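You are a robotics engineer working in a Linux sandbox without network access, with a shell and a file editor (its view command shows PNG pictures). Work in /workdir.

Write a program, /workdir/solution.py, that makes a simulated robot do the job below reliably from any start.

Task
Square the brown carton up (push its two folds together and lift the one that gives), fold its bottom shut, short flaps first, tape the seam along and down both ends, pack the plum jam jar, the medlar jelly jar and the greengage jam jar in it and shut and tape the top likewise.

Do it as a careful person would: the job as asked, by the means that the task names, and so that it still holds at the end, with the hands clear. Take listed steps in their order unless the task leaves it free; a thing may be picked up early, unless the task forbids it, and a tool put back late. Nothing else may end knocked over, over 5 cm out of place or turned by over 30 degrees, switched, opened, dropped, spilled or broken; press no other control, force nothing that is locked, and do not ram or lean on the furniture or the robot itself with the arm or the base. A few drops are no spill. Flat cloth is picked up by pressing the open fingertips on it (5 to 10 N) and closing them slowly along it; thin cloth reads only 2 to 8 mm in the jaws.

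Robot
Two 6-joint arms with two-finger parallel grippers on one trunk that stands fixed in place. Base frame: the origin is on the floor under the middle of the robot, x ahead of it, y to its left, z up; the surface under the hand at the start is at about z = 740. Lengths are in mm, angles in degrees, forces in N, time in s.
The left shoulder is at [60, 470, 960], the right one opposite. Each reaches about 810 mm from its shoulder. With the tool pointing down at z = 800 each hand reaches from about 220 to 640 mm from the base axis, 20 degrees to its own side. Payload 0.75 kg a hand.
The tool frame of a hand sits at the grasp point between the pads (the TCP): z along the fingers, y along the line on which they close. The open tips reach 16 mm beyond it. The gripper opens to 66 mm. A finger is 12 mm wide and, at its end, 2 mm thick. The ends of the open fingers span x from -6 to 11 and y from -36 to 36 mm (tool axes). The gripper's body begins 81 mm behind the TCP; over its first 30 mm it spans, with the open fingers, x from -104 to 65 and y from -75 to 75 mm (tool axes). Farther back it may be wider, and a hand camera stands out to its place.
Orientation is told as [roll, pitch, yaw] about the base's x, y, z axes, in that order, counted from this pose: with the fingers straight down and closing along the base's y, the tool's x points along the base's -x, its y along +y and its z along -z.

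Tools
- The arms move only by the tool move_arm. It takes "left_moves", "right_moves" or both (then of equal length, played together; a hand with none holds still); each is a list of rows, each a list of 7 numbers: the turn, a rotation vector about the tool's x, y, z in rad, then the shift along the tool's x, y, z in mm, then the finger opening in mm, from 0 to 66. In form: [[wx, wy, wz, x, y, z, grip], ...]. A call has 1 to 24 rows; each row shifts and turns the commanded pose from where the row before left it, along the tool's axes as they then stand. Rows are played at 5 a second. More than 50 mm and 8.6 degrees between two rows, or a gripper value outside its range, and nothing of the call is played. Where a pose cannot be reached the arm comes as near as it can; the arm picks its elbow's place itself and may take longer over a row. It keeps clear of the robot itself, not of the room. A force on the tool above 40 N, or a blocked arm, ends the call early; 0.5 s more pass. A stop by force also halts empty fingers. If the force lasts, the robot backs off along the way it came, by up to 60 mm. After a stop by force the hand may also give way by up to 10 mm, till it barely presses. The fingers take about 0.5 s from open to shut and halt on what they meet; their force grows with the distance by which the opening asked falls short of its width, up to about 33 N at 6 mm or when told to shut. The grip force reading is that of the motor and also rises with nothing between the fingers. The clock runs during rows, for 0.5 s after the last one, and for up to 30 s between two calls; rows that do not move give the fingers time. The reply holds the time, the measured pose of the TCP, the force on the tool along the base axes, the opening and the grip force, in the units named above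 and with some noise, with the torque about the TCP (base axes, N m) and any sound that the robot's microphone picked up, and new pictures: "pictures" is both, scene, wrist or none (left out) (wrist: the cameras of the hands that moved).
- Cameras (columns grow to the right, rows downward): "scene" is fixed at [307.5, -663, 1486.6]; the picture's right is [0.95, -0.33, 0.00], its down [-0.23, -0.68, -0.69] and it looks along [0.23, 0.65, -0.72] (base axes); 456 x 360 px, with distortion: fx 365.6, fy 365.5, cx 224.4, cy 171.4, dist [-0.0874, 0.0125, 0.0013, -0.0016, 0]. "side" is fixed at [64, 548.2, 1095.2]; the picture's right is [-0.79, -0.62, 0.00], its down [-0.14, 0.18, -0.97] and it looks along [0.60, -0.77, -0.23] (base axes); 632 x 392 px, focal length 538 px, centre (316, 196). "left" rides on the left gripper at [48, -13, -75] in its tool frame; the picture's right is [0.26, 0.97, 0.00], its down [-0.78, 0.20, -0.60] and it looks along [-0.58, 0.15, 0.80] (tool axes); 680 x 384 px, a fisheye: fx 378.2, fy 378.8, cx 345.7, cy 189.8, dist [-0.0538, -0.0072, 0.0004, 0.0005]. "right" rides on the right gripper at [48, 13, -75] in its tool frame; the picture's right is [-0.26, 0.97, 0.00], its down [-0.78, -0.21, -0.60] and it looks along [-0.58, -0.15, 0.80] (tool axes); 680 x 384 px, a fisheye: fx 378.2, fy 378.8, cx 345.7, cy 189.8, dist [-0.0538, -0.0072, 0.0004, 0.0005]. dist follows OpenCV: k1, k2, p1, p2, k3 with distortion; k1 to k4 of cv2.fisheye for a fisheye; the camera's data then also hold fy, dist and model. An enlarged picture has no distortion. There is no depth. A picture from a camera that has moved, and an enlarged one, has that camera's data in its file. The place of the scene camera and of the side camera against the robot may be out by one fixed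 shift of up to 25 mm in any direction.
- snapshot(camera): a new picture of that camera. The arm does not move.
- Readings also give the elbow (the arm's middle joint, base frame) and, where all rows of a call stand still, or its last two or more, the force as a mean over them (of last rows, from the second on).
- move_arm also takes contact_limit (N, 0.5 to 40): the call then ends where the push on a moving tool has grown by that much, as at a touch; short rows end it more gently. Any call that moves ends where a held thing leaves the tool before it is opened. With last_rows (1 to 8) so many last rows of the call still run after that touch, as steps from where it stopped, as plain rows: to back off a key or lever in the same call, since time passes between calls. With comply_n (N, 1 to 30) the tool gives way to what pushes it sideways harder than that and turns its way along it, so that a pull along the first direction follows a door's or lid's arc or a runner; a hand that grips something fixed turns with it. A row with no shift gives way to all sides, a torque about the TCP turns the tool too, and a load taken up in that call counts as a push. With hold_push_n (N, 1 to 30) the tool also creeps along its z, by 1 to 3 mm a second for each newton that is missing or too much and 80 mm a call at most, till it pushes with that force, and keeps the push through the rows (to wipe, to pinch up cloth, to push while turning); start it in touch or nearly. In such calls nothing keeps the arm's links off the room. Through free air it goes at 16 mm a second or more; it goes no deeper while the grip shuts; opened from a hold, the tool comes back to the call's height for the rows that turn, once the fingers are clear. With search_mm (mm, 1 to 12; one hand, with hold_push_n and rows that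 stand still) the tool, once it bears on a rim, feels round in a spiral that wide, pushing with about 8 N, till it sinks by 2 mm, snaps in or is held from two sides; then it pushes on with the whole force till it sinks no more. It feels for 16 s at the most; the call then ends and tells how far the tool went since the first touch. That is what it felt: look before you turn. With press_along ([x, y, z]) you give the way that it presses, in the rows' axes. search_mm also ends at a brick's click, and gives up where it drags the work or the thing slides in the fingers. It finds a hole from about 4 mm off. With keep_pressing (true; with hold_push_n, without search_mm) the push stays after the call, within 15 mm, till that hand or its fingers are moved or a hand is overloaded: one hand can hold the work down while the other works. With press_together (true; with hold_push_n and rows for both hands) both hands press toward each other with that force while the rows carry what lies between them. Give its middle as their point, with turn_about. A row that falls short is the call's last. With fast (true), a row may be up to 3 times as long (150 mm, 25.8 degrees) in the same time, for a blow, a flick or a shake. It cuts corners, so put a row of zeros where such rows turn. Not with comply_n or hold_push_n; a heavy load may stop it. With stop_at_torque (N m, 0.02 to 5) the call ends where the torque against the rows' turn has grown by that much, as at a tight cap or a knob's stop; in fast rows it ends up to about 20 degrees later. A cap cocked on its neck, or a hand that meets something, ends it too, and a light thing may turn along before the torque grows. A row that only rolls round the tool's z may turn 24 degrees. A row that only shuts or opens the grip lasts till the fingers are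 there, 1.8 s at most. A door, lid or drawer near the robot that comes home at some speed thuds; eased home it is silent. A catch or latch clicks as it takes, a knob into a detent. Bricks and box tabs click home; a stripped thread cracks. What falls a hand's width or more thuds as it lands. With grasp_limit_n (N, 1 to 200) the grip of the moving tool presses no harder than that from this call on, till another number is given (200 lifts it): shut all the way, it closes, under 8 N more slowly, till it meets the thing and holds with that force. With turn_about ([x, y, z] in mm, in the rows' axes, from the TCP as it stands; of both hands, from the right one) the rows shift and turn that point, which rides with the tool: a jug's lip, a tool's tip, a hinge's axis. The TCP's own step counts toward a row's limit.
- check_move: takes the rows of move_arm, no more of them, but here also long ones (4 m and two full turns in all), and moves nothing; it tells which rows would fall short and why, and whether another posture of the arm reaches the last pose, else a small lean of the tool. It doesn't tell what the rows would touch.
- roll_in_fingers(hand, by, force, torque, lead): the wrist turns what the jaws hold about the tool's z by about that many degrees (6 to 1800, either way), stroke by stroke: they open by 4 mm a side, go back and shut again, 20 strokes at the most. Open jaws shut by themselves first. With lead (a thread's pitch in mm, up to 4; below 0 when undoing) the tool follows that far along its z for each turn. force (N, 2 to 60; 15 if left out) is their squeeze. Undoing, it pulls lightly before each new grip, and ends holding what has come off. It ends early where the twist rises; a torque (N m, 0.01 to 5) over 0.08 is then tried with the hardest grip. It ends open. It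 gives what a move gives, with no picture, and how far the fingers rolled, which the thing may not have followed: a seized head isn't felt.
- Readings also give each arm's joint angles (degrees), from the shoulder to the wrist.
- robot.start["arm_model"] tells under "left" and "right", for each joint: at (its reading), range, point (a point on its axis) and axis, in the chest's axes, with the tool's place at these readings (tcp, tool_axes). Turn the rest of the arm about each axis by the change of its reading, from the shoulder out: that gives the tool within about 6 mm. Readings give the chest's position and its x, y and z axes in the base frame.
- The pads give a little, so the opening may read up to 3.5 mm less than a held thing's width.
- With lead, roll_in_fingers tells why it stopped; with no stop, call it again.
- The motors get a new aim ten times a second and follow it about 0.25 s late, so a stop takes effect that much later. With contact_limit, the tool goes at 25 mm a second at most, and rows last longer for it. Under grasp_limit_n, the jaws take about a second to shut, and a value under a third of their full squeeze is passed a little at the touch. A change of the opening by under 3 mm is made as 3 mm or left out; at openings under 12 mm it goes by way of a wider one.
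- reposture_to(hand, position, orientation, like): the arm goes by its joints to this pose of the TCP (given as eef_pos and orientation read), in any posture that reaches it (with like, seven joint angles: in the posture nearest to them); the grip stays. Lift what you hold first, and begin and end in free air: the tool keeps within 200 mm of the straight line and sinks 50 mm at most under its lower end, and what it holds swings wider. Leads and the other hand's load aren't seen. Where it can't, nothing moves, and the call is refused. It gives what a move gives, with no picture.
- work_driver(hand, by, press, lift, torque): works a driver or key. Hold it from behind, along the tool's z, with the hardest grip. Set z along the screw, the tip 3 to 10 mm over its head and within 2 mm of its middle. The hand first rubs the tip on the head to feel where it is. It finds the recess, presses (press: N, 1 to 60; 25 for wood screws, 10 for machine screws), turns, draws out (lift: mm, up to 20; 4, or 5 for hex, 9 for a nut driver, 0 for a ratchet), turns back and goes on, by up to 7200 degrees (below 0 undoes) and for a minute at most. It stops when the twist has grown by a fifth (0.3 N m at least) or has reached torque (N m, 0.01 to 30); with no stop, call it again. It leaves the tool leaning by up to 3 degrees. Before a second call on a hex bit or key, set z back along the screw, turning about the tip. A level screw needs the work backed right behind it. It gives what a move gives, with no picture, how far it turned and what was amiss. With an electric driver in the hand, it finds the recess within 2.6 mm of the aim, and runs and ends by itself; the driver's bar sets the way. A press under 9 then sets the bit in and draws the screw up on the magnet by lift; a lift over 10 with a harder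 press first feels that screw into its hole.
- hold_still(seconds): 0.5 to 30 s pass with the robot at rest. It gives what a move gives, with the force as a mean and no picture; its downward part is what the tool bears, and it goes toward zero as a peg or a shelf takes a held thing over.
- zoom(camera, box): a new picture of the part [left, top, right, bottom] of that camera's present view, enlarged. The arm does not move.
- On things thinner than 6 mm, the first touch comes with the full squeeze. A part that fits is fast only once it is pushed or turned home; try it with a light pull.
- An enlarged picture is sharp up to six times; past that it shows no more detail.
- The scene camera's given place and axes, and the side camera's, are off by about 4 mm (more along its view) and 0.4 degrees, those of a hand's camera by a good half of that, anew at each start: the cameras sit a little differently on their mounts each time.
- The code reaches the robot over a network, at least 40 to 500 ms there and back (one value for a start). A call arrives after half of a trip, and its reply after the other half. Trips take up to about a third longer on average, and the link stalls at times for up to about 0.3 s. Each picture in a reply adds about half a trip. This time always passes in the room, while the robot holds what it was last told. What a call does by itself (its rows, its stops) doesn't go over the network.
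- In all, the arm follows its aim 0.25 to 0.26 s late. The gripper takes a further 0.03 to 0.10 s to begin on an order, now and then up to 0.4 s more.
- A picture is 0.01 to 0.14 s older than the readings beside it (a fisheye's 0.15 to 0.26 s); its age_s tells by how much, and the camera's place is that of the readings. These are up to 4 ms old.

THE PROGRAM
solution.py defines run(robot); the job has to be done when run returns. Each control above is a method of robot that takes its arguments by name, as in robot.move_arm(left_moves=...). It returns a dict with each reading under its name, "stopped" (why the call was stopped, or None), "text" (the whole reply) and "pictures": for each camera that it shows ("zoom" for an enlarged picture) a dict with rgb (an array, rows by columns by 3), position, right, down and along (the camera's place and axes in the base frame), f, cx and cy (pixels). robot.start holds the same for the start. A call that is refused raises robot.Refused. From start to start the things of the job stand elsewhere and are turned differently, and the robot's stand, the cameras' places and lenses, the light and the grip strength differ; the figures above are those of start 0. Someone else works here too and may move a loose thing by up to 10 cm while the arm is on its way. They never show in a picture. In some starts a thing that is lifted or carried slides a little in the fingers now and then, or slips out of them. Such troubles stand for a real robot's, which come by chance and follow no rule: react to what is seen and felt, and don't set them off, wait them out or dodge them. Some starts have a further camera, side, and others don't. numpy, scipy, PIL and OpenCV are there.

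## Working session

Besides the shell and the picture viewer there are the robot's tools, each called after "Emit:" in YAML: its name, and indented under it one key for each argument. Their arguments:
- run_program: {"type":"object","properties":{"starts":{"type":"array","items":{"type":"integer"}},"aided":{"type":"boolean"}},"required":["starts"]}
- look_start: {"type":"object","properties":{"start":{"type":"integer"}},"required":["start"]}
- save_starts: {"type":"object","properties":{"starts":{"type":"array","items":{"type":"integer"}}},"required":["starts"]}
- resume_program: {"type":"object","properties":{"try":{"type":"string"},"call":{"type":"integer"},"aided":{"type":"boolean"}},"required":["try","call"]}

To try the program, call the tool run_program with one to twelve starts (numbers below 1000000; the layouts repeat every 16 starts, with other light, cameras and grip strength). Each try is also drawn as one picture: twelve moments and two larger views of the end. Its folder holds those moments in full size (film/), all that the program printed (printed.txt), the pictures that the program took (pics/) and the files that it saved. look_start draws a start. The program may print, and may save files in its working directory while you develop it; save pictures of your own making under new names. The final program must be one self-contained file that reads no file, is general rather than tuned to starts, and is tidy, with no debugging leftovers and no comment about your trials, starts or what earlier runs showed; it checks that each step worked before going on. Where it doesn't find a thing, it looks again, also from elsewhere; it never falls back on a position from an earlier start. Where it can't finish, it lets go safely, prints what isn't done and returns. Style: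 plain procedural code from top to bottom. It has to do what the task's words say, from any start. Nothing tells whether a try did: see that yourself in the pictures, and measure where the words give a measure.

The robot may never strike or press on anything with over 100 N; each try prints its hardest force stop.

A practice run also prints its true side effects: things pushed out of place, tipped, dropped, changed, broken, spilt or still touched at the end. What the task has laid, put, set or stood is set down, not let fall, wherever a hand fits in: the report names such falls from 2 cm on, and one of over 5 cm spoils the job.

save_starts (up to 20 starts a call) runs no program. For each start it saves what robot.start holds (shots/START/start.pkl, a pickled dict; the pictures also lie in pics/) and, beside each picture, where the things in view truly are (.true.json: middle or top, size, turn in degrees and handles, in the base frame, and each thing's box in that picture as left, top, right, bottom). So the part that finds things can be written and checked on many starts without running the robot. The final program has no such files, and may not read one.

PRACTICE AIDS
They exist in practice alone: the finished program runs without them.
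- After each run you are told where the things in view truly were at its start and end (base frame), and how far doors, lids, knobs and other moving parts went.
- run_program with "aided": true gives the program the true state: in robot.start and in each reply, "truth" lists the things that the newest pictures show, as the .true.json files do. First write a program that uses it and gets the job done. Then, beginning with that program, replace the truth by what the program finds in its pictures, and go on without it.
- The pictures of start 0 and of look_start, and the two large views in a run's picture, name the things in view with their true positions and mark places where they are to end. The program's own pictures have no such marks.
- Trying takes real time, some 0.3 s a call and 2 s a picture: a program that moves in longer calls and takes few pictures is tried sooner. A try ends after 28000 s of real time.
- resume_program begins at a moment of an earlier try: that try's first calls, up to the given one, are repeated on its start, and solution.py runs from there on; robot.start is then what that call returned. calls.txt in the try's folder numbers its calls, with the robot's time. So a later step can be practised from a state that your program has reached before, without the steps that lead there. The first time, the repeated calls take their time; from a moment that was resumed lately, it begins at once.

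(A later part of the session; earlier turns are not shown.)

```bash
cd /workdir; cat src/c_vision.py src/d_looking.py
```

```text
# ---------------------------------------------------------------- the carton's model

LENGTH, WIDTH, CARD, FLAP = 200.0, 140.0, 3.5, 70.0
WALLS = ("front", "back", "left", "right")


def carton(middle, axes, square=90.0, flaps=None):
    """A carton: its middle, its axes (along the seam, toward the top, from front to back), the angle
    between its walls and the angles of the folded flaps, by (wall, end), with end +1 for the top."""
    return SimpleNamespace(middle=middle, axes=axes, square=square, flaps=dict(flaps or {}))


def wall_frame(box, wall):
    """A wall's middle, its lengthwise direction, its outward normal, its half length and half height."""
    along, up, back = box.axes.T
    across = along * cos(box.square) + back * sin(box.square)
    if wall in ("front", "back"):
        s = 1 if wall == "back" else -1
        return box.middle + s * (across * WIDTH + back * CARD) / 2, along, s * back, LENGTH / 2, 48.0
    s = 1 if wall == "right" else -1
    out = s * np.cross(up, across)
    return box.middle + (s * along * LENGTH + out * CARD) / 2, across, out, WIDTH / 2, 44.5


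def hinge(box, wall, end):
    """The middle of a flap's crease, the direction of the unfolded flap and the wall's outward normal."""
    middle, _, out, _, height = wall_frame(box, wall)
    return middle + end * height * box.axes[:, 1], end * box.axes[:, 1], out


def on_flap(crease, angle, radius, above=0.0):
    """A point at a radius from the crease and some way over the outer face of a flap folded by angle."""
    pivot, up, out = crease
    return pivot + radius * (up * cos(angle) - out * sin(angle)) + (above + CARD / 2) * (out * cos(angle) + up * sin(angle))


def panels(box):
    """The walls and flaps as blocks."""
    blocks = []
    for wall in WALLS:
        middle, along, out, half, height = wall_frame(box, wall)
        blocks.append((middle, np.column_stack([along, box.axes[:, 1], out]), vec(half, height, CARD / 2)))
        for end in (1, -1):
            pivot, up, _ = hinge(box, wall, end)
            angle = box.flaps.get((wall, end), 0)
            way = up * cos(angle) - out * sin(angle)
            blocks.append((pivot + way * FLAP / 2, np.column_stack([along, way, np.cross(along, way)]),
                           vec(half - 3.8, FLAP / 2, CARD / 2)))
    return blocks


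def brown_part(box):
    """The panels as they look: their cut edges are dark."""
    return [(middle, axes, half - vec(0, 0, .9)) for middle, axes, half in panels(box)]


def flat_carton(x, y, yaw):
    return carton(vec(x, y, TABLE + CARD + 2.45), turn(Z * yaw), 2.0)


# ---------------------------------------------------------------- the other things' models

SPOKES = unit(np.array([(x, y, z) for x in (-1, 0, 1) for y in (-1, 0, 1) for z in (-1, 0, 1) if x or y or z], float))


def drum(middle, radius, half_height):
    """Points that span an upright cylinder."""
    return np.array([middle + heading(a) * radius + Z * z for a in range(0, 360, 12) for z in (half_height, -half_height)])


def bar(middle, half, rounding):
    """Points that span a block with rounded edges."""
    return np.array([middle + (half - rounding) * corner + spoke * rounding for corner in np.sign(SPOKES[SPOKES.all(1)])
                     for spoke in SPOKES if (spoke * corner >= 0).all()])


# The tape gun's frame has its origin in the roller, x from the handle to the nose and z along the roller, up as it lies.
GUN_PARTS = [(bar(vec(-226.5, 31.9, .5), vec(63.7, 10.5, 15.8), 4.2), "red"), (drum(vec(-104.4, 57.1, 0), 53.8, 24.2), "brown")]
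GUN_HUB = (drum(vec(-104.4, 57.1, 24), 36.6, .5), "red")
GUN_MIDDLE = vec(-138.5, 50.5, 0)

JARS = {"plum jam jar": "purple", "medlar jelly jar": "orange", "greengage jam jar": "green"}
JAR_RADIUS, JAR_HEIGHT = 25.5, 64.0
JAR_PARTS = [(np.vstack([drum(Z * 25, JAR_RADIUS, 24), drum(Z * 58, 24.5, 6)]), "other")]

# The leaflet leans back from its origin, the middle of its lower edge, along its x.
LEAFLET_SLOPE, LEAFLET_WIDTH, LEAFLET_LENGTH = vec(.45, 0, .893), 420.0, 297.0


def solids(pose, parts):
    return [(*pose, points, tone) for points, tone in parts]


# ---------------------------------------------------------------- cameras

def project(camera, points):
    c = (points - camera.position) @ camera.axes
    k = camera.dist
    if camera.fisheye:
        r = norm(c[..., :2]) + 1e-9
        t = np.minimum(np.arctan2(r, c[..., 2]), 1.6)
        x, y = np.moveaxis(c[..., :2], -1, 0) * t * (1 + t**2 * (k[0] + t**2 * (k[1] + t**2 * (k[2] + t**2 * k[3])))) / r
    else:
        x, y = np.clip(np.moveaxis(c[..., :2], -1, 0) / np.maximum(c[..., 2], 1), -1.5, 1.5)
        r2 = x * x + y * y
        s = 1 + r2 * (k[0] + r2 * (k[1] + r2 * k[4]))
        x, y = x * s + 2 * k[2] * x * y + k[3] * (r2 + 2 * x * x), y * s + k[2] * (r2 + 2 * y * y) + 2 * k[3] * x * y
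    return np.stack([x, y], -1) * camera.focal + camera.centre


def nudged(camera, d):
    return SimpleNamespace(**{**vars(camera), "position": camera.position + d[:3], "axes": turn(d[3:6]) @ camera.axes})


def placed(view, errors=None):
    """A hand camera's view, put where the arm's errors say that it was."""
    errors = S.errors[view.hand] if errors is None else errors
    p, R = true_pose(view.hand, view.joints[view.hand], errors)
    return SimpleNamespace(**{**vars(view), "position": p + R @ (view.mount[0] + errors[2, :3]),
                              "axes": R @ turn(errors[2, 3:]) @ view.mount[1], "errors": errors})


def ramp(v, low, high):
    return np.clip((v - low) / (high - low), 0, 1)


def make_view(name, picture, reply):
    """A picture with its camera, its colour measures and the part that the robot itself does not hide."""
    view = SimpleNamespace(
        hand=name if name in HANDS else None, rgb=picture["rgb"], position=np.array(picture["position"]),
        axes=np.column_stack([picture[k] for k in ("right", "down", "along")]),
        focal=vec(picture["f"], picture.get("fy", picture["f"])), centre=vec(picture["cx"], picture["cy"]),
        dist=picture.get("dist", np.zeros(5)), fisheye=picture.get("model") == "fisheye",
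        joints={h: read_joints(reply, h) for h in HANDS})
    if view.hand:
        tcp, R = read_pose(reply, name)
        view.mount = (R.T @ (view.position - tcp) - TCP_TO_TIP, R.T @ view.axes)
        view = placed(view)
    smooth = cv2.GaussianBlur(view.rgb.astype(np.float32), (0, 0), .8) + 4
    red, yellow = np.log(smooth[..., 0] / smooth[..., 1]), np.log(smooth[..., 1] / smooth[..., 2])
    view.light, warm = np.log(smooth.mean(2) + 10), ramp(red, 0, .1) * ramp(yellow - .55 * red, 0, .12)
    bluish = (red + yellow < -.06) & (red < -.04) & (yellow < .15) & (smooth[..., 2] > 85)
    table = np.median(np.vstack([np.stack([red, yellow], -1)[bluish], (-.15, -.1)]), 0)
    other = ramp(np.hypot(red - table[0], (yellow - table[1]) * .8), .08, .2)
    view.tones = {"brown": warm * ramp(red + yellow, .3, .5), "orange": warm * ramp(red + yellow, .7, 1.2),
                  "red": ramp(red - yellow, .15, .75) * ramp(yellow, -.35, -.15), "other": other, "table": 1 - other,
                  "green": ramp(-red, .1, .25) * ramp(yellow, .15, .3), "purple": ramp(red, .05, .2) * ramp(-yellow, .1, .25)}
    hidden = np.zeros(red.shape, np.uint8)
    for hand in HANDS:
        balls = arm_balls(hand, view.joints[hand], reply[hand + "_gripper_width"])
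        n = len(FINGER_BALLS)
        groups = [balls[:n], balls[n:2 * n]] + ([] if hand == name else list(balls[2 * n:, None]))
        for group in groups:
            points = (group[:, None, :3] + SPOKES * (group[:, None, 3:] + (3 if hand == name else 14))).reshape(-1, 3)
            points = points[unit(points - view.position) @ view.axes[:, 2] > .1]
            if len(points):
                cv2.fillConvexPoly(hidden, cv2.convexHull(project(view, points).astype(np.int32)), 1)
    view.clear = 1 - hidden.astype(np.float32)
    return view


def sample(image, uv):
    uv = np.atleast_3d(uv.astype(np.float32)) if uv.ndim == 3 else uv[None].astype(np.float32)
    return cv2.remap(image, uv[..., 0], uv[..., 1], cv2.INTER_LINEAR).squeeze()


# ---------------------------------------------------------------- searching the table

def ring(middle, radius, count=10):
    return np.array([middle + heading(360 * k / count) * radius for k in range(count)])


def row(start, end, count=6):
    return np.linspace(start, end, count)


def rectangle(a, b):
    return np.vstack([row(vec(-a, s * b, 0), vec(a, s * b, 0), 9) for s in (1, -1)] + [
        row(vec(s * a, -b, 0), vec(s * a, b, 0), 7) for s in (1, -1)])


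# What a thing looks like from above: a tone, a height, whether it shows or not, and points in the thing's frame.
CARTON_MARKS = [("brown", 750, 1, rectangle(156, 102)), ("brown", 750, -1, rectangle(184, 132))]
GUN_MARKS = [("red", 780, 1, row(vec(-35, -19, 0), vec(-140, -19, 0))), ("red", 794, 1, ring(vec(34, 7, 0), 24)),
             ("red", 780, -1, np.vstack([row(vec(-45, v, 0), vec(-140, v, 0)) for v in (-54, 16)])),
             ("orange", 794, 1, ring(vec(34, 7, 0), 45))]
LEAFLET_MARKS = [("table", 740, 1, row(vec(-14, -200, 0), vec(-14, 200, 0), 12)),
                 ("table", 750, -1, row(vec(5, -195, 0), vec(5, 195, 0), 12)),
                 ("table", 820, -1, row(vec(40, -195, 0), vec(40, 195, 0), 12)),
                 ("table", 750, 1, np.vstack([row(vec(0, v, 0), vec(20, v, 0), 3) for v in (-230, 230)]))]


def jar_marks(name):
    return [(JARS[name], 804, 1, np.vstack([ring(STILL, 8, 5), ring(STILL, 18)])), (JARS[name], 804, -1, ring(STILL, 34, 14))]


def shows(views, tone, points):
    """From 1 where the views show a tone at the points to -1 where they do not; 0 where none sees them."""
    total, weight = 0, .15
    for view in views:
        uv = project(view, points)
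        seen = sample(view.clear, uv) * (first_hit(view.position, points, [DECK], -12) > 1)
        total, weight = total + seen * (2 * sample(view.tones[tone], uv) - 1), weight + seen
    return total / weight


def search(views, marks, middle, reach, yaws=(0,), step=4):
    """The place within reach of a point and the yaw at which a thing's marks fit best, and how well, up to 1."""
    margin, count = int(max(norm(mark[3]).max() for mark in marks) / step) + 2, int(reach / step)
    line = np.arange(-count - margin, count + margin + 1) * step
    grid = level(middle) + line[:, None, None] * X + line[:, None] * Y
    maps = {(tone, z): shows(views, tone, grid + Z * z).astype(np.float32) for tone, z, _, _ in marks}
    best, size = (-1, None, None), 2 * count + 1
    for yaw in yaws:
        score = 0
        for tone, z, sign, points in marks:
            cells = np.round(points @ turn(Z * yaw).T / step).astype(int) + margin
            score = score + sign * sum(maps[tone, z][i:i + size, j:j + size] for i, j, _ in cells) / len(cells) / len(marks)
        i, j = np.unravel_index(cv2.blur(score, (3, 3)).argmax(), score.shape)
        best = max(best, (score[i, j], grid[i + margin, j + margin], yaw), key=lambda b: b[0])
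    return best[1], best[2], best[0]


# ---------------------------------------------------------------- fitting outlines

def first_hit(eye, points, blocks, shrink=0.0):
    """The share of the way from the eye to each point at which a block is first met."""
    first = np.full(points.shape[:-1], np.inf)
    for middle, axes, half in blocks:
        start, way = (eye - middle) @ axes, (points - eye) @ axes + 1e-9
        a, b = (shrink - half - start) / way, (half - shrink - start) / way
        enter, leave = np.minimum(a, b).max(-1), np.maximum(a, b).min(-1)
        first = np.where((enter < leave) & (enter > 0), np.minimum(first, enter), first)
    return first


def block_points(blocks, index, local):
    middles, axes = (np.array([b[k] for b in blocks])[index] for k in (0, 1))
    return middles + np.einsum("nij,nj->ni", axes, local)


def outline(eye, blocks, spacing=9):
    """Points on the blocks' visible outlines: block, place and outward way in its axes, and whether
    only background lies beyond."""
    index, local, outward = [], [], []
    for i, (middle, axes, half) in enumerate(blocks):
        seen_from = (eye - middle) @ axes
        for k in np.flatnonzero(half > 5):
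            u, v = (k + 1) % 3, (k + 2) % 3
            for su, sv in ((1, 1), (1, -1), (-1, 1), (-1, -1)):
                if (su * seen_from[u] > half[u]) == (sv * seen_from[v] > half[v]):
                    continue
                n = int(2 * half[k] / spacing)
                p = np.zeros((n, 3))
                p[:, k], p[:, u], p[:, v] = ((np.arange(n) + .5) / n * 2 - 1) * half[k], su * half[u], sv * half[v]
                way = unit(np.cross(p - seen_from, np.eye(3)[k]))
                index += [i] * n
                local.append(p)
                outward.append(way * np.sign(way[:, u] * su + way[:, v] * sv)[:, None])
    index, local, outward = np.array(index), np.vstack(local), np.vstack(outward)
    points = block_points(blocks, index, local)
    distance = norm(points - eye)
    near, far = (block_points(blocks, index, local + d * outward) for d in (2.5, 6))
    beyond = first_hit(eye, near, blocks)
    keep = (first_hit(eye, points, blocks, .3) > 1 - 2 / distance) & (beyond > 1 + 8 / distance)
    keep &= first_hit(eye, points, [DECK], -12) > 1
    return index[keep], local[keep], outward[keep], (np.isinf(beyond) & np.isinf(first_hit(eye, far, blocks)))[keep]


def silhouette(eye, shapes, spacing=4):
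    """The same for convex solids, each as if it stood alone."""
    rows = []
    for i, (origin, axes, points, _) in enumerate(shapes):
        hull = ConvexHull(np.vstack([(eye - origin) @ axes, points]))
        for corners, plane in zip(hull.simplices, hull.equations):
            if 0 in corners:
                a, b = hull.points[corners[corners > 0]]
                n = int(norm(b - a) / spacing + .75)
                rows += [(i, a + (b - a) * (k + .5) / n, plane[:3], True) for k in range(n)]
    return map(np.array, zip(*rows))


def edge_evidence(view, model, x, scale):
    """Across each outline point, how much each place looks like that edge; and how the points move with x."""
    camera, blocks = model(x)
    plain = len(blocks[0]) == 3
    index, local, outward, rim = (outline if plain else silhouette)(camera.position, blocks)
    tones = np.array(["brown" if plain else b[3] for b in blocks])[index]

    def pixels(values, offset=0):
        camera, blocks = model(values)
        return project(camera, block_points(blocks, index, local + offset))

    uv = pixels(x)
    normal = unit(pixels(x, outward) - uv)
    slopes = np.stack([((pixels(x + .1 * e) - uv) * normal).sum(1) / .1 for e in np.eye(len(x))], 1)
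    width = int(np.clip(scale / 2, 2, 8))
    reach = int(2.5 * scale + width + 1)
    across = np.arange(-reach, reach + 1.0)
    grid = uv[:, None] + across[:, None] * normal[:, None]

    def profile(image):
        return sum(sample(image, grid + k * normal[:, None, ::-1] * [1, -1]) for k in (-3, 0, 3)) / 3

    def fall(image, w):
        return cv2.filter2D(profile(image), -1, np.r_[np.ones(w), 0, -np.ones(w)][None] / w)

    clear = cv2.erode((profile(view.clear) > .99).astype(np.uint8), np.ones((1, 2 * width + 1), np.uint8))
    inner = .4 * ramp(np.abs(fall(view.light, 2)), 0, .25) ** 2 * (scale < 8)
    outer = sum(ramp(fall(view.tones[tone], width), 0, 1) ** 2 * (tones == tone)[:, None] for tone in set(tones))
    evidence = (np.where(rim[:, None], outer, inner) if plain else outer + 5 * inner * (scale < 5)) * clear
    return evidence, across, slopes, rim & (clear[:, reach] > 0)


def fit_outline(views, model, spread, scales):
    """Finds the values x, around zero by spread, for which model(view, x) = (camera, blocks) fits the views.

    Returns x, its covariance and the share of the silhouette that was found.
    """
    x, prior = np.zeros(len(spread)), np.diag(1 / np.square(spread))
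    for scale in scales:
        found = [edge_evidence(v, lambda values: model(v, values), x, scale) for v in views]
        evidence, slopes, rim = (np.concatenate([f[k] for f in found]) for k in (0, 2, 3))
        across, step = found[0][1], np.zeros(len(x))
        for _ in range(4):
            likely = evidence * np.exp(-.5 * ((across - (slopes @ step)[:, None]) / scale) ** 2)
            weight = likely.max(1) / (likely.max(1) + .1) / (scale * scale + 1) / 4
            information = slopes.T * weight @ slopes + prior
            step = np.linalg.solve(information, slopes.T * weight @ (likely @ across / (likely.sum(1) + 1e-9)) - prior @ x)
        x = x + step
    return x, np.linalg.inv(information), (likely.max(1)[rim] > .15).sum() / max(rim.sum(), 25)


def fingertips(view):
    """Where the corners of the open fingertips should lie in a hand's view."""
    p, R = true_pose(view.hand, view.joints[view.hand], view.errors)
    return project(view, p + np.array([(6, 33.2, 0), (6, -33.2, 0)]) @ R.T)


def find_fingertips(views):
    """Where they do lie. The fingers stand still in the views of a hand, while the room moves."""
    light = np.mean([cv2.GaussianBlur(v.rgb.max(2).astype(np.float32), (0, 0), .7) for v in views], 0)
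    corners = []
    for slant, corner in zip((.35, -.35), fingertips(views[0])):
        left, top = (corner - 45).astype(int)
        window = light[top:top + 110, left:left + 90]
        rows, columns = np.nonzero(window < np.percentile(window, [10, 75]).mean())
        height = rows + slant * columns
        highest = height < height.min() + 1.5
        corners.append((left + columns[highest].mean(), top + rows[highest].mean()))
    return np.array(corners)


def calibrate(views, place):
    """Finds the arms' errors and the flat carton's place (x, y, yaw) from hand views of it."""
    spread = np.array([[1, 1, 1, 3, 3, 3], [2.5, 2.5, 2.5, .3, .3, .3], [2.3, 2.3, 2.3, .3, .3, .3]])
    slack = np.diag(np.square([.7, .7, .7, .15, .15, .15]))
    own = {h: [v for v in views if v.hand == h] for h in HANDS}
    tips = {h: find_fingertips(own[h]) for h in HANDS}
    for doubt, scales in ((4, (32, 24, 16, 10, 6, 4, 2.5)), (1.5, (10, 6, 4, 2.5, 1.5)), (1, (4, 2.5, 1.5, 1.5))):
        blocks, start, sightings = brown_part(flat_carton(*place)), place, []
        for view in map(placed, views):
            d, covariance, share = fit_outline([view], lambda v, x: (nudged(v, x), blocks), doubt * vec(4, 4, 4, 1, 1, 1), scales)
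            if share > .6:
                sightings.append((view, nudged(view, d), np.linalg.inv(np.linalg.cholesky(covariance + slack))))

        def misfit(x):
            errors, W = dict(zip(HANDS, x[3:].reshape(2, 3, 6) * spread)), turn(Z * (x[2] - start[2]))
            rows = [x[3:]] + [(fingertips(placed(own[h][0], errors[h])) - tips[h]).ravel() / 1.5 for h in HANDS]
            for view, seen, whiten in sightings:
                camera = placed(view, errors[view.hand])
                position = W.T @ (camera.position - vec(*x[:2], 0)) + vec(*start[:2], 0)
                rows.append(whiten @ np.r_[position - seen.position, turn_of(W.T @ camera.axes @ seen.axes.T)])
            return np.concatenate(rows)

        best = least_squares(misfit, np.r_[place, np.ravel([S.errors[h] / spread for h in HANDS])], loss="soft_l1", f_scale=2, max_nfev=12)
        place, S.errors = best.x[:3], dict(zip(HANDS, best.x[3:].reshape(2, 3, 6) * spread))
    agree = [s[0].hand for s, r in zip(sightings, norm(best.fun[44:].reshape(-1, 6))) if r < 5]
    return place, min(agree.count(h) for h in HANDS)


# ---------------------------------------------------------------- looking

def begin(robot):
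    S.robot, S.things, S.jars = robot, {}, {}
    S.errors, S.load = {h: np.zeros((3, 6)) for h in HANDS}, {h: NOTHING for h in HANDS}
    S.weight, S.point = {h: 0 for h in HANDS}, {h: STILL for h in HANDS}
    S.aim, S.command, S.lead, S.trim, S.push, S.unsure = {}, {}, {}, {}, {}, {}
    take(robot.start)
    S.opening = {h: min(max(width(h), 0), 66) for h in HANDS}
    for hand in HANDS:
        start_afresh(hand)


def look(name):
    wait(.5)
    return make_view(name, S.robot.snapshot(camera=name)["pictures"][name], S.reply)


def camera_pose(hand, target, toward, elevation, distance, roll=0):
    """The pose at which a hand's camera faces a target from a level direction."""
    s = SIDE[hand]
    along = -toward * cos(elevation) - Z * sin(elevation)
    R = turn(along * roll) @ tool_axes(along, np.cross(along, Z)) @ tool_axes(vec(-.58, .15 * s, .8), vec(.26 * s, .97, 0)).T
    return target - along * distance - R @ (vec(48, -13 * s, -75) - TCP_TO_TIP), R


def face(hand, target, bearing, elevation, distance):
    """Takes a hand to where its camera faces a target, as nearly from the given side as it can."""
    best, blocks = (-1e9, None), obstacles()
    for swing in (0, -20, 20, -45, 45):
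        for rise in (0, 12, -12):
            for roll in range(0, 360, 30):
                pose = camera_pose(hand, target, heading(bearing + swing), min(elevation + rise, 88), distance, roll)
                q, room = joints_for(hand, pose, 1)
                score = -abs(swing) - abs(rise) - .1 * np.abs(q - S.aim[hand]).sum()
                if room > 8 and score > best[0] and clearance(hand, q, 66, blocks) > 25:
                    best = score, q
    if best[1] is None:
        raise Trouble("the %s hand finds no place to look from" % hand)
    travel(hand, best[1], 66)


def put_carton(box):
    S.box, S.things["carton"] = box, panels(box)


def fit_carton(views, box, doubt, flaps=None):
    """Fits a carton that stands on the table to the views.

    doubt is in mm; flaps gives the doubt in the angles of those that may have moved.
    """
    flaps = flaps or {}

    def shaped(x):
        angles = {**box.flaps, **{key: box.flaps.get(key, 0) + a for key, a in zip(flaps, x[7:])}}
        return carton(box.middle + x[:3], turn(x[3:6]) @ box.axes, box.square + x[6], angles)

    def model(view, x):
        return view, brown_part(shaped(x))

    spread = vec(doubt, doubt, 2, 1, 1, doubt / 2, doubt / 3, *flaps.values())
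    scales = [s for s in (32, 24, 16, 10, 6, 4, 2.5, 1.5, 1.5) if s < 1.5 * max([doubt, *flaps.values()]) + 3]
    x, _, share = fit_outline(views, model, spread, scales)
    return shaped(x), share
```

```bash
cd /workdir; cat src/e_box.py src/f_flaps.py src/g_jars.py
```

```text
# ---------------------------------------------------------------- the standing carton

WORK_PLACE, WORK_BEARING = vec(378, -85, 0), -22
PACK_PLACE, PACK_BEARING = vec(370, 50, 0), 0
HALF_HEIGHT = 48 + CARD / 2


def seam():
    """The level direction of the seam, away from the robot, and the direction to its left."""
    along = unit(level(S.box.axes[:, 0]))
    along = along * np.sign(along @ heading(WORK_BEARING))
    return along, np.cross(Z, along)


def upper_flap(side):
    return max(WALLS, key=lambda wall: wall_frame(S.box, wall)[2] @ side), 1 if S.box.axes[2, 1] > 0 else -1


def crease(side):
    return hinge(S.box, *upper_flap(side))


def set_flaps(angle, *sides):
    S.box.flaps.update({upper_flap(side): angle for side in sides})
    put_carton(S.box)


def survey(doubt=8, flap_doubt=6):
    """Looks at the standing carton with both hands and brings its model up to date."""
    along, left = seam()
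    flaps = {upper_flap(side): flap_doubt for side in (along, -along, left, -left)}
    for hand in HANDS:
        face(hand, S.box.middle + Z * 40, SIDE[hand] * 100, 55, 330)
    box, share = fit_carton([look(hand) for hand in HANDS], S.box, doubt, flaps)
    note("survey", share, *show(box))  #D
    put_carton(box)


def carry_box(place, bearing, overturn=False):
    """Takes the carton between both hands' fingertips and slides it to a place, or turns it over on the way."""
    box, (along, left) = S.box, seam()
    swing, first = wrap(bearing - azimuth(along)), 0 if overturn else 180
    start, end = box.middle - Z * 16 * cos(first), place + Z * (TABLE + HALF_HEIGHT + 16)

    def pose(hand, middle, roll, yaw, slant, gap=0):
        W, lean = turn(Z * yaw), 10 * cos(roll)
        out, up = W @ left * SIDE[hand], W @ turn(left * (roll + slant)) @ Z
        return middle + out * (WIDTH / 2 + CARD + 1 + gap), tool_axes(-out * cos(lean) - up * sin(lean), up)

    def way(sense):
        steps = [(start + (end - start) * t, sense * (first + (180 - first) * t), swing * t) for t in np.linspace(0, 1, 13)]
        return steps[:1] + [(level(p) + Z * 905, *angles) for p, *angles in steps] + [(end + Z * 8, *steps[-1][1:])] if overturn else steps

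    slants, senses = (0, 18, -18), (1, -1)
    for sense in senses:
        try:
            chosen = {h: posture(h, [[pose(h, *step, slant) for step in way(sense)] for slant in slants], but=["carton"], other=NOWHERE)
                      for h in HANDS}
            break
        except Trouble:
            if sense == senses[-1]:
                raise
    steps = way(sense)

    def both(step, gap=0, force=0):
        return {h: (pose(h, *step, slants[chosen[h][0]], gap), 66, -turn(Z * step[2]) @ left * SIDE[h] * force) for h in HANDS}

    for hand in HANDS:
        travel(hand, joints_for(hand, both(steps[0], 30)[hand][0], flip_of(chosen[hand][1]))[0], 66)
    glide(both(steps[0], 6))
    settle(*HANDS)
    glide(both(steps[0], 0, 1), both(steps[0], 0, 10), speed=3)
    for step in steps[1:]:
        glide(both(step, 0, 10), speed=10, spin=4)
        for hand in HANDS:
            correct(hand, 2, .6)
    last = steps[-1][1:]
    glide(both((end - Z * 2, *last), 0, 10), speed=3)
    truth("carried")  #D
    slacken(*HANDS)
    glide(both((end, *last)), both((end + Z * 5, *last), 30), speed=6)
    axes = turn(Z * swing) @ turn(left * (180 - first)) @ box.axes
    put_carton(carton(end - Z * 16, axes, box.square, box.flaps))


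# ---------------------------------------------------------------- folding the flaps

def short_pusher(hand, angle, above=2):
    """The pose in which shut fingertips bear on a short flap: the right's on the far one, the left's on the near one."""
    along, left = seam()
    if hand == "right":
        out, aside, axes = along, -8, leaning(heading(azimuth(along) - 20), 28, left)
    else:
        out, aside, axes = -along, 12, leaning(-along, 40, left)
    return on_flap(crease(out), angle, 54 - angle / 14, above) + left * aside, axes


def fold_short_flaps(most):
    """Pushes both short flaps over at once, so that the carton stays where it is, and creases them."""
    def both(angle, above=2):
        return {hand: (short_pusher(hand, angle, above), 0, None) for hand in HANDS}

    for hand in HANDS:
        way = [moved(short_pusher(hand, 0, 30), Z * 20), short_pusher(hand, 0), short_pusher(hand, most)]
        travel(hand, posture(hand, [way], 0, but=["carton"])[1], 0)
    glide(both(0, 14))
    settle(*HANDS)
    force_through(*map(both, np.linspace(0, most, 11)), both(most, 1), both(most, 1), speed=6)
    truth("short held")  #D
    force_through(both(94))
    slacken("right")
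    go("right", short_pusher("right", 55, 8), moved(short_pusher("right", 55, 8), Z * 50), speed=10)


def holder(tilt, s, height):
    """The right hand's pose in the gap between the short flaps, leaning toward the far one by tilt."""
    along, left = seam()
    axes = turn(left * tilt) @ leaning(-left, 15 - .7 * tilt, left)
    return S.box.middle + along * s - left * 22 + Z * (44.5 + height), axes


def wedge_short_flaps():
    """The back of a right finger lays the far flap down again. Spread between both edges, the fingers keep both down."""
    along, left = seam()
    set_flaps(92, -along)
    set_flaps(60, along)
    way = [holder(26, -5, 100), holder(26, -5, -12), holder(0, 0, -12)]
    travel("right", posture("right", [way], 30, but=["carton"])[1], 28)
    go("right", holder(26, -5, 22))
    settle("right")
    for tilt, height, opening in ((26, 5, 28), (26, -4, 28), (26, -12, 28), (20, -12, 38), (13, -12, 48), (6, -12, 54), (0, -12, 66)):
        force_through(goal("right", holder(tilt, -5 * (tilt > 10), height), opening, along * tilt / 12) | goal("left"), speed=4, spin=3)
        truth("wedge %d %d" % (tilt, height))  #D
    slacken("left")
    go("left", short_pusher("left", 90, 12), moved(short_pusher("left", 90, 12), Z * 45 - along * 45), speed=10)
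    truth("wedged")  #D
    set_flaps(90, along, -along)


def fold_long_flaps():
    """The left hand folds the left flap and backs that wall with its other finger, while the right one folds the right flap."""
    along, left = seam()

    def fork(angle, above, axes):
        return on_flap(crease(left), angle, 46, above) + unit(left - Z) * 33, axes

    def pusher(angle, above):
        return on_flap(crease(-left), angle, 54, above), leaning(-left, 42, left)

    choices = [leaning(left, 45, camera) for camera in (along, -along)]
    ways = [[moved(fork(0, 30, axes), Z * 20), fork(0, 0, axes), fork(90, 0, axes)] for axes in choices]
    number, q = posture("left", ways, but=["carton"])
    travel("left", q, 66)
    go("left", fork(0, 15, choices[number]))
    settle("left")
    force_through(*[goal("left", fork(min(angle, 90), 1, choices[number])) for angle in range(0, 111, 10)], speed=6)
    truth("left long")  #D
    set_flaps(90, left)
    slacken("right")
    grip("right", 36)
    go("right", holder(0, 0, 85))
    travel("right", posture("right", [[moved(pusher(0, 35), Z * 20), pusher(0, 0), pusher(90, 0)]], 0, but=["carton"])[1], 0)
    go("right", pusher(0, 15))
    settle("right")
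    force_through(*[goal("right", pusher(min(angle, 90), 1.5)) | goal("left") for angle in range(0, 111, 10)], speed=6)
    truth("right long")  #D
    slacken(*HANDS)
    glide({hand: (moved(aimed(hand), Z * 60 + left * SIDE[hand] * 45), None, None) for hand in HANDS})
    set_flaps(50, left, -left)
    set_flaps(88, along, -along)


# ---------------------------------------------------------------- the jars

JAR_HOLD = 52.0

# A jar's place in the carton (along the seam, to its left), the hand camera's bearing from the seam and the tool's lean.
SLOTS = ((27, 0, 120, 10), (-20, 38, 290, 15), (-20, -38, 70, 20))


def put_jar(name, foot):
    S.jars[name] = foot
    S.things[name] = [(foot + Z * JAR_HEIGHT / 2, np.eye(3), vec(JAR_RADIUS, JAR_RADIUS, JAR_HEIGHT / 2))]


def jar_pose(foot, bearing, lean):
    """The pose that holds a jar by its lid, leaning toward the hand's camera."""
    return foot + Z * JAR_HOLD, leaning(heading(bearing), lean, heading(bearing))


def pick_jar(hand, name, lean):
    """Takes a jar by its lid and lifts it off the table."""
    bearings = range(0, 360, 15)
    foot = S.jars[name]
    number, q = posture(hand, [[jar_pose(foot + Z * z, b, lean) for z in (70, 0)] for b in bearings], but=[name])
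    travel(hand, q, 66)
    settle(hand)
    locate_jar(hand, name)
    pose = jar_pose(S.jars[name], bearings[number], lean)
    go(hand, moved(pose, Z * 22))
    settle(hand)
    go(hand, pose, speed=8)
    settle(hand)
    grip(hand, 0)
    note(name, "held", width(hand), lag(hand))  #D
    del S.things[name]
    S.load[hand], S.weight[hand] = np.array([[*pose[1].T @ (-Z * z), 28] for z in (12, 28)]), 1.5
    go(hand, moved(pose, Z * 25), speed=8)


def let_go(hand, opening):
    S.load[hand], S.weight[hand], S.point[hand] = NOTHING, 0, STILL
    grip(hand, opening)


def move_jar(hand, name, foot, lean):
    pick_jar(hand, name, lean)
    bearings = range(0, 360, 15)
    number, q = posture(hand, [[jar_pose(foot + Z * z, b, lean) for z in (25, 0)] for b in bearings], 48)
    pose = jar_pose(foot, bearings[number], lean)
    travel(hand, q)
    settle(hand)
    go(hand, moved(pose, -Z * 3), speed=4)
    let_go(hand, 66)
    go(hand, moved(pose, Z * 50))
    put_jar(name, foot)


def pack_jar(name, slot):
    along, left = seam()
    s, w, bearing, lean = slot
    floor = level(S.box.middle) + Z * (TABLE + 2 * CARD)
    pose = jar_pose(floor + along * s + left * w, azimuth(along) + bearing, lean)
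    inward = (floor - pose[0]) * vec(.3, .3, 0)
    pick_jar("left", name, lean)
    back = turn(np.cross(Z, unit(level(SHOULDER["left"] - floor))) * 10)
    way = [(pose[0] + inward + Z * 178, back @ pose[1]), moved(pose, inward + Z * 95), moved(pose, Z * 72), pose]
    travel("left", posture("left", [way], 48, but=["carton"])[1])
    settle("left")
    go("left", *way[1:3], speed=10)
    settle("left")
    go("left", moved(pose, Z * 10), speed=6)
    settle("left")
    go("left", moved(pose, -Z * 2), speed=3)
    truth("in", ("scene",), ["left"])  #D
    let_go("left", 58)
    go("left", *way[2::-1], speed=12)
```

```bash
cd /workdir; cat src/h_tape.py; for f in dev/h.py dev/mk.py dev/fake.py dev/lib.py dev/last.sh dev/y1.py dev/y2.py dev/y3.py dev/y4.py dev/yt.py; do echo "## $f"; cat $f; done
```

```text
# ---------------------------------------------------------------- the tape gun

GUN_WEIGHT, ROLLER = 4.7, 12.0
GUN_BALLS = np.array([(-104 + u, 57 + v, 0, 40) for u in (-20, 20) for v in (-20, 20)] + [
    (0, 5, 14, 20), (0, 5, -12, 20), (-35, 20, 0, 28), (-150, 0, -18, 14)] + [(u, 32, 0, 19) for u in (-180, -215, -250, -280)], float)

# Taken from above, the gun droops in the fingers till its handle's tail rests under the gripper's body.
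# In the gun's frame: the fingertips as they take it and as they hold it, and the point that it turns about.
GUN_TAKEN, GUN_HELD, GUN_PIVOT, DROOP = vec(-181, 32, -25), vec(-180, 33, -23), vec(-189, 32, -12), 45
GUN_AXES = tool_axes(X * sin(DROOP) - Z * cos(DROOP), X).T
SQUINT = vec(2, 2, 3.5, 1, 1.5, 0)  # So much of the seat that the camera sees at first is put down to its mount.


def put_gun(pose):
    S.gun, S.things["gun"] = pose, [(pose[0] + pose[1] @ GUN_MIDDLE, pose[1], vec(154, 63, 29))]


def twist_of(axes, push):
    """How a press with the roller and the gun's own weight turn it in the soft pads, in tool axes."""
    torque = np.cross(axes @ S.point["right"], -push) + np.cross(axes @ S.load["right"][:, :3].mean(0), -Z * GUN_WEIGHT)
    twist = 18 * torque @ axes[:, 2] / 1000
    return turn(vec(0, .8 * max(twist - 4, 0), twist))


def held_gun(x, twist):
    """The gun's pose in tool axes, if it is shifted and turned by x from its usual seat and twisted."""
    axes = twist @ turn(x[3:]) @ GUN_AXES
    return GUN_AXES @ (GUN_PIVOT - GUN_HELD) + x[:3] - axes @ GUN_PIVOT, axes


def seat_gun(x):
    S.seat, (roller, axes) = x, held_gun(x, np.eye(3))
    S.point["right"], S.load["right"], S.weight["right"] = roller, carried(GUN_BALLS, (roller, axes)), GUN_WEIGHT


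def see_gun():
    """Finds in the right hand's own picture how the gun sits in its fingers."""
    view = look("right")
    view.clear[:] = 1
    p, R = where("right")
    twist = twist_of(R, S.push["right"])

    def model(view, x):
        roller, axes = held_gun(x, twist)
        return view, solids((p + R @ roller, R @ axes), GUN_PARTS)

    x, _, share = fit_outline([view], model, vec(4, 2, 4, 5, 5, 8), (24, 16, 10, 6, 4, 2.5, 1.5, 1.5))
    note("   seat", x, share)  #D
    seat_gun(x - S.squint)
    return share


def roller_at(s, height, pitch, press=0, down=0):
    """The right hand's waypoint for the roller at s along the seam and at a height over the flaps.

    pitch is how steeply the gun points down; the roller presses along the seam and downward.
    """
    along, left = seam()
    nose, push = along * cos(pitch) - Z * sin(pitch), along * press - Z * down
    gun = np.column_stack([nose, np.cross(nose, left), -left])
    roller, axes = held_gun(S.seat, twist_of(gun @ GUN_AXES.T, push))
    R = gun @ axes.T
    return goal("right", (S.box.middle + along * s + Z * (HALF_HEIGHT + height) - R @ roller, R), None, push)


def roll(*steps, pressing=None, times=1):
    """Rolls along steps of roller_at; then trims the orders, except in the direction of pressing."""
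    glide(*[roller_at(*step) for step in steps], speed=4, spin=2.5)
    for _ in range(times if pressing is not None else 0):
        if correct("right", 2.5, .6, pressing) > 1.5 and times > 1:
            glide(goal("right"), goal("right"))
    note(steps[-1], "lag", np.round(np.array([seam()[0], Z, -seam()[1]]) @ lag("right")))  #D
    roller_truth()  #D


def fetch_gun():
    origin, axes = S.gun
    pose = origin + axes @ GUN_TAKEN, axes @ tool_axes(-Z, X)
    travel("right", posture("right", [[moved(pose, Z * 90), pose]], 44, but=["gun"])[1], 44)
    go("right", moved(pose, Z * 55))
    settle("right")
    go("right", pose, speed=10)
    settle("right")
    grip("right", 0)
    del S.things["gun"]
    go("right", moved(pose, Z * 200), speed=8)
    S.squint = np.zeros(6)
    seat_gun(S.squint)
    see_gun()
    S.squint = np.clip(S.seat, -SQUINT, SQUINT)
    seat_gun(S.seat - S.squint)


def return_gun():
    """Sets the gun's nose down first and lowers its handle."""
    middle = S.gun[0] + S.gun[1] @ GUN_MIDDLE

    def pose(swing, droop, height=0):
        axes, edge = turn(Z * swing) @ S.gun[1], vec(8, 0, -28)
        return (middle + axes @ (edge - GUN_MIDDLE + Z * height) + turn(axes[:, 1] * droop) @ axes @ (GUN_HELD - edge),
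                axes @ tool_axes(-Z, X))

    swings = (0, -6, 6, -12, 12)
    number, q = posture("right", [[pose(s, DROOP, 50), pose(s, 20), pose(s, 0)] for s in swings], 18)
    swing = swings[number]
    travel("right", q, pace=.6)
    settle("right")
    go("right", pose(swing, DROOP), speed=8)
    S.weight["right"] = GUN_WEIGHT / 2
    go("right", pose(swing, 30), pose(swing, 15), speed=8)
    S.weight["right"] = 0
    go("right", pose(swing, 0, -1), speed=8)
    settle("right")
    let_go("right", 44)
    shift("right", Z * 100)
    axes = turn(Z * swing) @ S.gun[1]
    put_gun((middle - axes @ GUN_MIDDLE, axes))


def lift_left():
    slacken("left")
    p, R = aimed("left")
    glide(goal("left", (p + Z * 8, R), None, STILL), goal("left", (p + Z * 50 - R[:, 2] * 25, R)))


def hold_long_flaps():
    """The left fingertips press both long flaps shut near the robot's end of the seam."""
    along, left = seam()
    spot = S.box.middle + Z * HALF_HEIGHT - along * 55
    choices = [leaning(-along, 35, camera) for camera in (along, -along)]
    number, q = posture("left", [[(spot + Z * z, axes) for z in (80, 0)] for axes in choices], but=["carton"])
    travel("left", q, 46)
    go("left", (spot + Z * 48, choices[number]))
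    settle("left")
    glide(*[goal("left", (spot + Z * z, choices[number]), opening, -Z * push)
            for z, opening, push in ((22, 46, 10), (10, 34, 14), (1, 24, 17))], speed=4)
    settle("left", most=5)
    truth("held")  #D
    set_flaps(90, left, -left)


def hold_carton():
    """The left fingertips press the carton on the table, beside the seam."""
    along, left = seam()
    pose = S.box.middle + Z * HALF_HEIGHT + along * 30 + left * 50, leaning(Y, 40, -Y)
    travel("left", posture("left", [[moved(pose, Z * 60), pose]], 0, but=["carton"])[1], 0)
    go("left", moved(pose, Z * 8))
    glide(goal("left", pose, None, -Z * 16), speed=3)


def lay_tape():
    """Rolls up the far wall, along the seam and down the near wall, and tips the gun to cut."""
    along, left = seam()
    wall = LENGTH / 2 + CARD + ROLLER
    way = [(135, -45, 90), (wall, 12, 90), (20, 12, 85), (-60, 12, 60), (-wall, 12, 30), (-wall, -48, 25), (-wall - 8, -48, 70)]
    travel("right", posture("right", [[roller_at(*step)["right"][0] for step in way]], 18, but=["carton"])[1], pace=.6)
    see_gun()
    hold_long_flaps()
    checkpoint("gunup")  #D
    roll((wall + 9, -45, 90), pressing=STILL, times=2)
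    roll((wall, -45, 90, -1), (wall, -45, 90, -5), pressing=along, times=2)
    roll((wall, -25, 90, -5, -1), pressing=along)
    roll((wall, -6, 90, -3, -1.5), pressing=along)
    slacken("right")
    roll((113, 3, 90, -2.5, -1.5), (106, 10, 90, -2.5, -1.5), (101, 13, 90, -2.5, -1), (92, 13, 90, -2))
    roll((84, ROLLER, 90, -1.5, 4), pressing=Z)
    see_gun()
    roll((8, ROLLER, 89, -1.5, 4), pressing=Z)
    lift_left()
    hold_carton()
    checkpoint("mid")  #D
    roll((-40, ROLLER, 65, -1.5, 3), pressing=Z)
    see_gun()
    roll((-80, ROLLER, 48, -1.5, 3), pressing=Z)
    slacken("right")
    roll((-96, 13, 40, -2.5), (-112, 12, 30, -2.5), (-120, 4, 25, -1, 1), (-120, -12, 25, 0, 1))
    see_gun()
    roll((-wall, -12, 25, 5), pressing=along, times=2)
    see_gun()
    roll((-wall, -14, 25, 6), pressing=along, times=2)
    for height in (-30, -48):
        roll((-wall, height, 25, 5, 1), pressing=along)
    roll(*[(-wall - max(0, 24.5 * sin(pitch) - 11.5 * cos(pitch) - ROLLER), -48, pitch, 3) for pitch in (40, 52, 60, 70)])
    slacken("right")
    roll((-150, -48, 70), (-150, 30, 60))
    lift_left()
## dev/h.py

# ---------------------------------------------------------------- dev harness
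import sys, pickle, builtins, base64, traceback, time
from PIL import Image
_log = open('log.txt', 'w')
def _f(a):
    if isinstance(a, dict): return ' '.join('%s:%s' % (k if not isinstance(k, tuple) else k[0][0] + 'tb'[k[1] < 0], _f(v)) for k, v in a.items())
    if isinstance(a, (list, tuple, np.ndarray)): return '(' + ' '.join(_f(x) for x in a) + ')'
    if isinstance(a, (float, np.floating)): return ('%.2f' % a).rstrip('0').rstrip('.') if abs(a) < 1 else ('%.1f' % a).replace('.0', '') if abs(a) < 20 else '%.0f' % a
    return str(a)
def note(*a): builtins.print(*[_f(x) for x in a], file=_log, flush=True)
D = SimpleNamespace(n=0, T={}, flaps={}, square=2., fake=False)
def shot(cam, name):
    r = S.robot.snapshot(camera=cam); D.n += 1
    for t in r.get('truth') or []: D.T[t['name']] = t
    if not D.fake: Image.fromarray(r['pictures'][cam]['rgb']).save('%02d_%s.png' % (D.n, name))
    return r
def true_box(T):
    for n, t in T.items():
        w = n.split()
        if n.endswith('wall'): D.square = 180 - t['now'] if 'back' in n else t['now']
        if n.endswith('flap'): D.flaps[w[2], 1 if w[3] == 'top' else -1] = t['now']
    box = carton(np.zeros(3), np.eye(3), D.square, D.flaps); a = []; b = []
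    for n, t in T.items():
        w = n.split()
        if n == 'brown carton' or n.endswith('wall'): a.append(wall_frame(box, w[2] if len(w) > 2 else 'front')[0]); b.append(t['centre'])
        if n.endswith('flap'):
            k = w[2], 1 if w[3] == 'top' else -1; H = hinge(box, *k); a += [H[0], on_flap(H, D.flaps[k], 35.3, -CARD / 2)]; b += [t['pivot'], t['centre']]
    if len(a) < 4: return None
    a = np.array(a); b = np.array(b); R = Rotation.align_vectors(b - b.mean(0), a - a.mean(0))[0].as_matrix()
    return carton(b.mean(0) - R @ a.mean(0), R, D.square, D.flaps)
def show(box): return 'C', np.round(box.middle), 'yaw', azimuth(box.axes[:, 0]), 'up', np.round(box.axes[:, 1] * 57.3), 'sq', box.square, {k: round(v) for k, v in box.flaps.items() if abs(v) > 2.5}
def truth(tag, cams=('side',), hands=HANDS):
    if D.fake: return getattr(S, 'box', None)
    D.T = {}
    for c in cams:
        try: shot(c, tag)
        except S.robot.Refused: shot('scene', tag)
    box = true_box(D.T)
    note(tag, *(show(box) if box else ()), *[x for h in hands for x in (h[0].upper(), np.round(lag(h)), np.round(S.reply[h + '_ft_force']), round(width(h)))])
    return box
def zoom_at(cam, P, rad, name):
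    if D.fake: return
    r = S.robot.snapshot(camera=cam); v = make_view(cam, r['pictures'][cam], S.reply); u = project(v, P); k = v.focal[0] * rad / norm(P - v.position); H, W = v.rgb.shape[:2]
    r = S.robot.zoom(camera=cam, box=[int(b) for b in (max(0, u[0] - k * W / H), max(0, u[1] - k), min(W, u[0] + k * W / H), min(H, u[1] + k))]); D.n += 1
    Image.fromarray(r['pictures']['zoom']['rgb']).save('%02d_%s.png' % (D.n, name))
def checkpoint(name):
    wait(.5); note('CK', name, 't', str(S.reply['time_s']))
    pickle.dump(({k: v for k, v in vars(S).items() if k != 'robot'}, D.flaps, D.square), open('ck_%s.pkl' % name, 'wb'))
def keep(name, obj):
    if not D.fake: pickle.dump(obj, open(name + '.pkl', 'wb'))
_play0=play; SERVO=[]
def play(track, **o):
    r=_play0(track, **o); who=sys._getframe(1).f_code.co_name
    if r: SERVO.extend((who,h,S.aim[h],S.lead[h],S.trim[h].copy(),S.joints[h],S.reply[h+'_ft_force'],S.push[h],S.reply[h+'_wrist_torque'],S.command[h]) for h in track[0])
    return r
def run(robot):
    begin(robot)
    if STATE:
        s, D.flaps, D.square = pickle.loads(base64.b64decode(STATE)); vars(S).update(s); take(robot.start)
    try: experiment()
    except Exception: note(*[l.strip() for l in traceback.format_exc().split('\n') if l.strip(' ~^')][-9:]) if not D.fake else traceback.print_exc()
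    keep('servo',SERVO)
## dev/mk.py
"""python3 dev/mk.py EXP1,EXP2 [runs/X/ck_name.pkl] : builds the dev solution.py, prints the resume call"""
import sys,glob,pickle,base64,os,re
src=''.join(open(f).read() for f in sorted(glob.glob('/workdir/src/[a-y]_*.py')))
state=''
if len(sys.argv)>2:
    s=pickle.load(open(sys.argv[2],'rb')); t=s[0]['reply']['time_s']; pickle.dump(s,open('/tmp/ck.pkl','wb')); s[0].pop('reply'); state=base64.b64encode(pickle.dumps(s)).decode()
    d=os.path.dirname(sys.argv[2]); c=[l.split()[0] for l in open(d+'/calls.txt') if abs(float(l.split()[1])-t)<.06]; print('resume',os.path.basename(d),c)
open('/workdir/solution.py','w').write(src+open('/workdir/dev/h.py').read()+'STATE=%r\n'%state+''.join(open('/workdir/dev/%s.py'%f).read() for f in sys.argv[1].split(',')))
## dev/fake.py
"""dry run of the dev solution.py from the checkpoint last built in: kinematics only"""
import sys,os,pickle
src=open('/workdir/solution.py').read(); os.makedirs('/tmp/fk',exist_ok=True); os.chdir('/tmp/fk')
exec(compile(src,'solution.py','exec')); D.fake=True
r0=pickle.load(open(sys.argv[1] if len(sys.argv)>1 else '/tmp/ck.pkl','rb')); r0=r0[0]['reply'] if 'reply' in r0[0] else r0[1]
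class Fake:
    Refused=KeyboardInterrupt
    def __init__(s): s.n=0; s.first=True; s.start=r0
    def reply(s):
        r=dict(r0,text='',stopped=None,pictures={})
        for h in HANDS:
            p,R=links(h,S.aim[h])[:2]; r[h+'_eef_pos']=p; r[h+'_orientation']=Rotation.from_matrix(R@TOOL_DOWN).as_euler('xyz',degrees=True); r[h+'_joint angles']=np.insert(S.aim[h],2,0); r[h+'_gripper_width']=S.opening[h]
        return r
    def move_arm(s,**k): return s.reply()
    snapshot=zoom=hold_still=move_arm
    def reposture_to(s,hand,like,**k): S.aim[hand]=np.delete(like,2); return s.reply()
_play=play
def play(track,**o):
    w={}
    for st in track:
        q={h:st[h][:2] if h in st else (S.aim[h],S.opening[h]) for h in HANDS}; B={h:arm_balls(h,*q[h]) for h in HANDS}; g={'arms':ball_gap(*B.values())-6}
        for h in st:
            b=B[h][18:40]; g[h[0]+' fixed']=block_gap(b,FIXED)-6
            for n,bl in S.things.items(): g[h[0]+' '+n]=block_gap(b,bl)-2
        for k,v in g.items(): w[k]=min(w.get(k,0),round(float(v)))
    w={k:v for k,v in w.items() if v<0}
    if w:
        f=sys._getframe(1)
        while f.f_code.co_name in('glide','shift','grip','settle','travel','go','force_through'): f=f.f_back
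        note('HIT',w,src.split('\n')[f.f_lineno-1].strip()[:60])
    return _play(track,**o)
def look(name): return None
def fit_carton(views,box,*a,**k): return box,1
if 'fake_hooks' in globals(): fake_hooks()
run(Fake()); print(open('log.txt').read())
## dev/lib.py
import glob,pickle,sys
exec(''.join(open(f).read() for f in sorted(glob.glob('/workdir/src/[a-y]_*.py'))))
def note(*a): pass
from PIL import Image
np.set_printoptions(precision=1,suppress=True,linewidth=150)
S.errors={h:np.zeros((3,6)) for h in HANDS}; S.load={h:np.zeros((0,4)) for h in HANDS}; S.things={}
def refresh(v):
    "recompute the colour measures of an old view"
    import inspect
    pic=dict(rgb=v.rgb,position=v.position,right=v.axes[:,0],down=v.axes[:,1],along=v.axes[:,2],f=1,cx=0,cy=0)
    rep=pickle.load(open('/workdir/shots/0/start.pkl','rb')); w=make_view('scene',pic,rep); v.tones=w.tones; v.light=w.light; return v
## dev/last.sh
cd /workdir/runs/$(ls /workdir/runs | sort -n | tail -1)
## dev/y1.py
OFF=vec(5,-1.5,0)
def locate_jar(hand,name):
    if D.fake: return
    v=look(hand); r=shot(hand,'jar'); t=D.T[name]; keep('jar%d'%D.n,(v,t)); put_jar(name,level(vec(*t['centre'])-OFF)+Z*TABLE)
def jars_true():
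    note(*[(n[:4],np.round(vec(*D.T[n]['centre'])-OFF-S.box.middle),D.T[n]['tilt']) for n in JARS if n in D.T])
def experiment():
    S.things['gun']=[(vec(444,-445,769),turn(Z*11),vec(154,63,29))]
    for n,p in zip(JARS,((583,200),(338,280),(417,261))): put_jar(n,vec(*p,TABLE))
    move_jar('left',JARS[1],vec(480,400,TABLE),15); move_jar('left',JARS[2],vec(540,320,TABLE),15); checkpoint('parked')
    carry_box(PACK_PLACE,PACK_BEARING); survey(); truth('moved'); rest('right')
    for n,sl in zip(JARS[1:]+JARS[:1],(SLOTS[1],SLOTS[0],SLOTS[2])):
        pack_jar(n,sl); face('left',S.box.middle,60,85,300); truth('packed',('left',),[]); jars_true()
    checkpoint('packed')
## dev/y2.py
def experiment():
    carry_box(WORK_PLACE,WORK_BEARING); survey(); truth('moved'); checkpoint('back')
    both=fold_short_flaps(106); checkpoint('held')
    for hold in(1,30,120):
        for k in range((hold+29)//30): wait(min(hold,30))
        truth('held%d'%hold); T=dict(S.trim); slacken(*HANDS)
        glide(*[both(a,2) for a in(90,70,50,40)],speed=8); truth('rel'); wait(10); truth('rel10')
        force_through(*[both(a,2) for a in(50,70,90,100,106,106,106)],speed=6)
## dev/y3.py
def experiment():
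    fold_short_flaps(105); wedge_short_flaps(); fold_long_flaps(); survey(); truth('shut'); checkpoint('shut')
## dev/y4.py
def experiment():
    G=turn(Z*11); put_gun((vec(444,-445.5,770)-G@GUN_MIDDLE,G))
    fetch_gun(); lay_tape(); return_gun(); survey(); inspect(); checkpoint('taped')
## dev/yt.py
OFF=vec(5,-1.5,0)
def roller_truth():
    if D.fake: return
    D.T={}; shot('side','t')
    if 'red tape gun' not in D.T: shot('scene','t')
    t=D.T.get('red tape gun'); b=true_box(D.T)
    if not t or not b: return
    c,h=np.array(t['centre']),np.array(t['handles'][0]); p,R=where('right'); O0,G0=held_gun(S.seat,twist_of(R,S.push['right'])); O0=p+R@O0; G0=R@G0
    def f(x):
        G=turn(x)@G0; return np.r_[(G@vec(93.4,17,0)-(c-h)),np.degrees(np.arccos(G[2,2]))-t['tilt'],x*.02]
    G=turn(least_squares(f,np.zeros(3)).x)@G0; r=c-G@vec(-138.5,50.5,-1)
    a=unit(level(b.axes[:,0])); a=a*np.sign(a@heading(-20)); B=np.array([a,Z,np.cross(a,Z)]); u,v,w=(B@G).T
    note('   TRUE roller',np.round(B@(r-b.middle-Z*49.75)),'e',np.degrees(np.arctan2(-u[1],u[0])),'axis',np.degrees(w[:2]),'model err',np.round(B@(O0+OFF-r)),'box',np.round(B@(b.middle-OFF-S.box.middle)),wrap(azimuth(a)-azimuth(seam()[0])))
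def inspect():
    a,o=seam(); b=S.box
    face('left',b.middle-a*100+Z*25,azimuth(-a)-30,40,230); keep('near',(look('left'),b)); shot('left','near')
    face('left',b.middle+Z*50,90,75,260); keep('top',(look('left'),b)); shot('left','top'); rest('left')
    face('right',b.middle+a*100+Z*25,azimuth(a)-40,50,230); keep('far',(look('right'),b)); shot('right','far')
def fake_hooks():
    global see_gun
    see_gun=lambda:1
```

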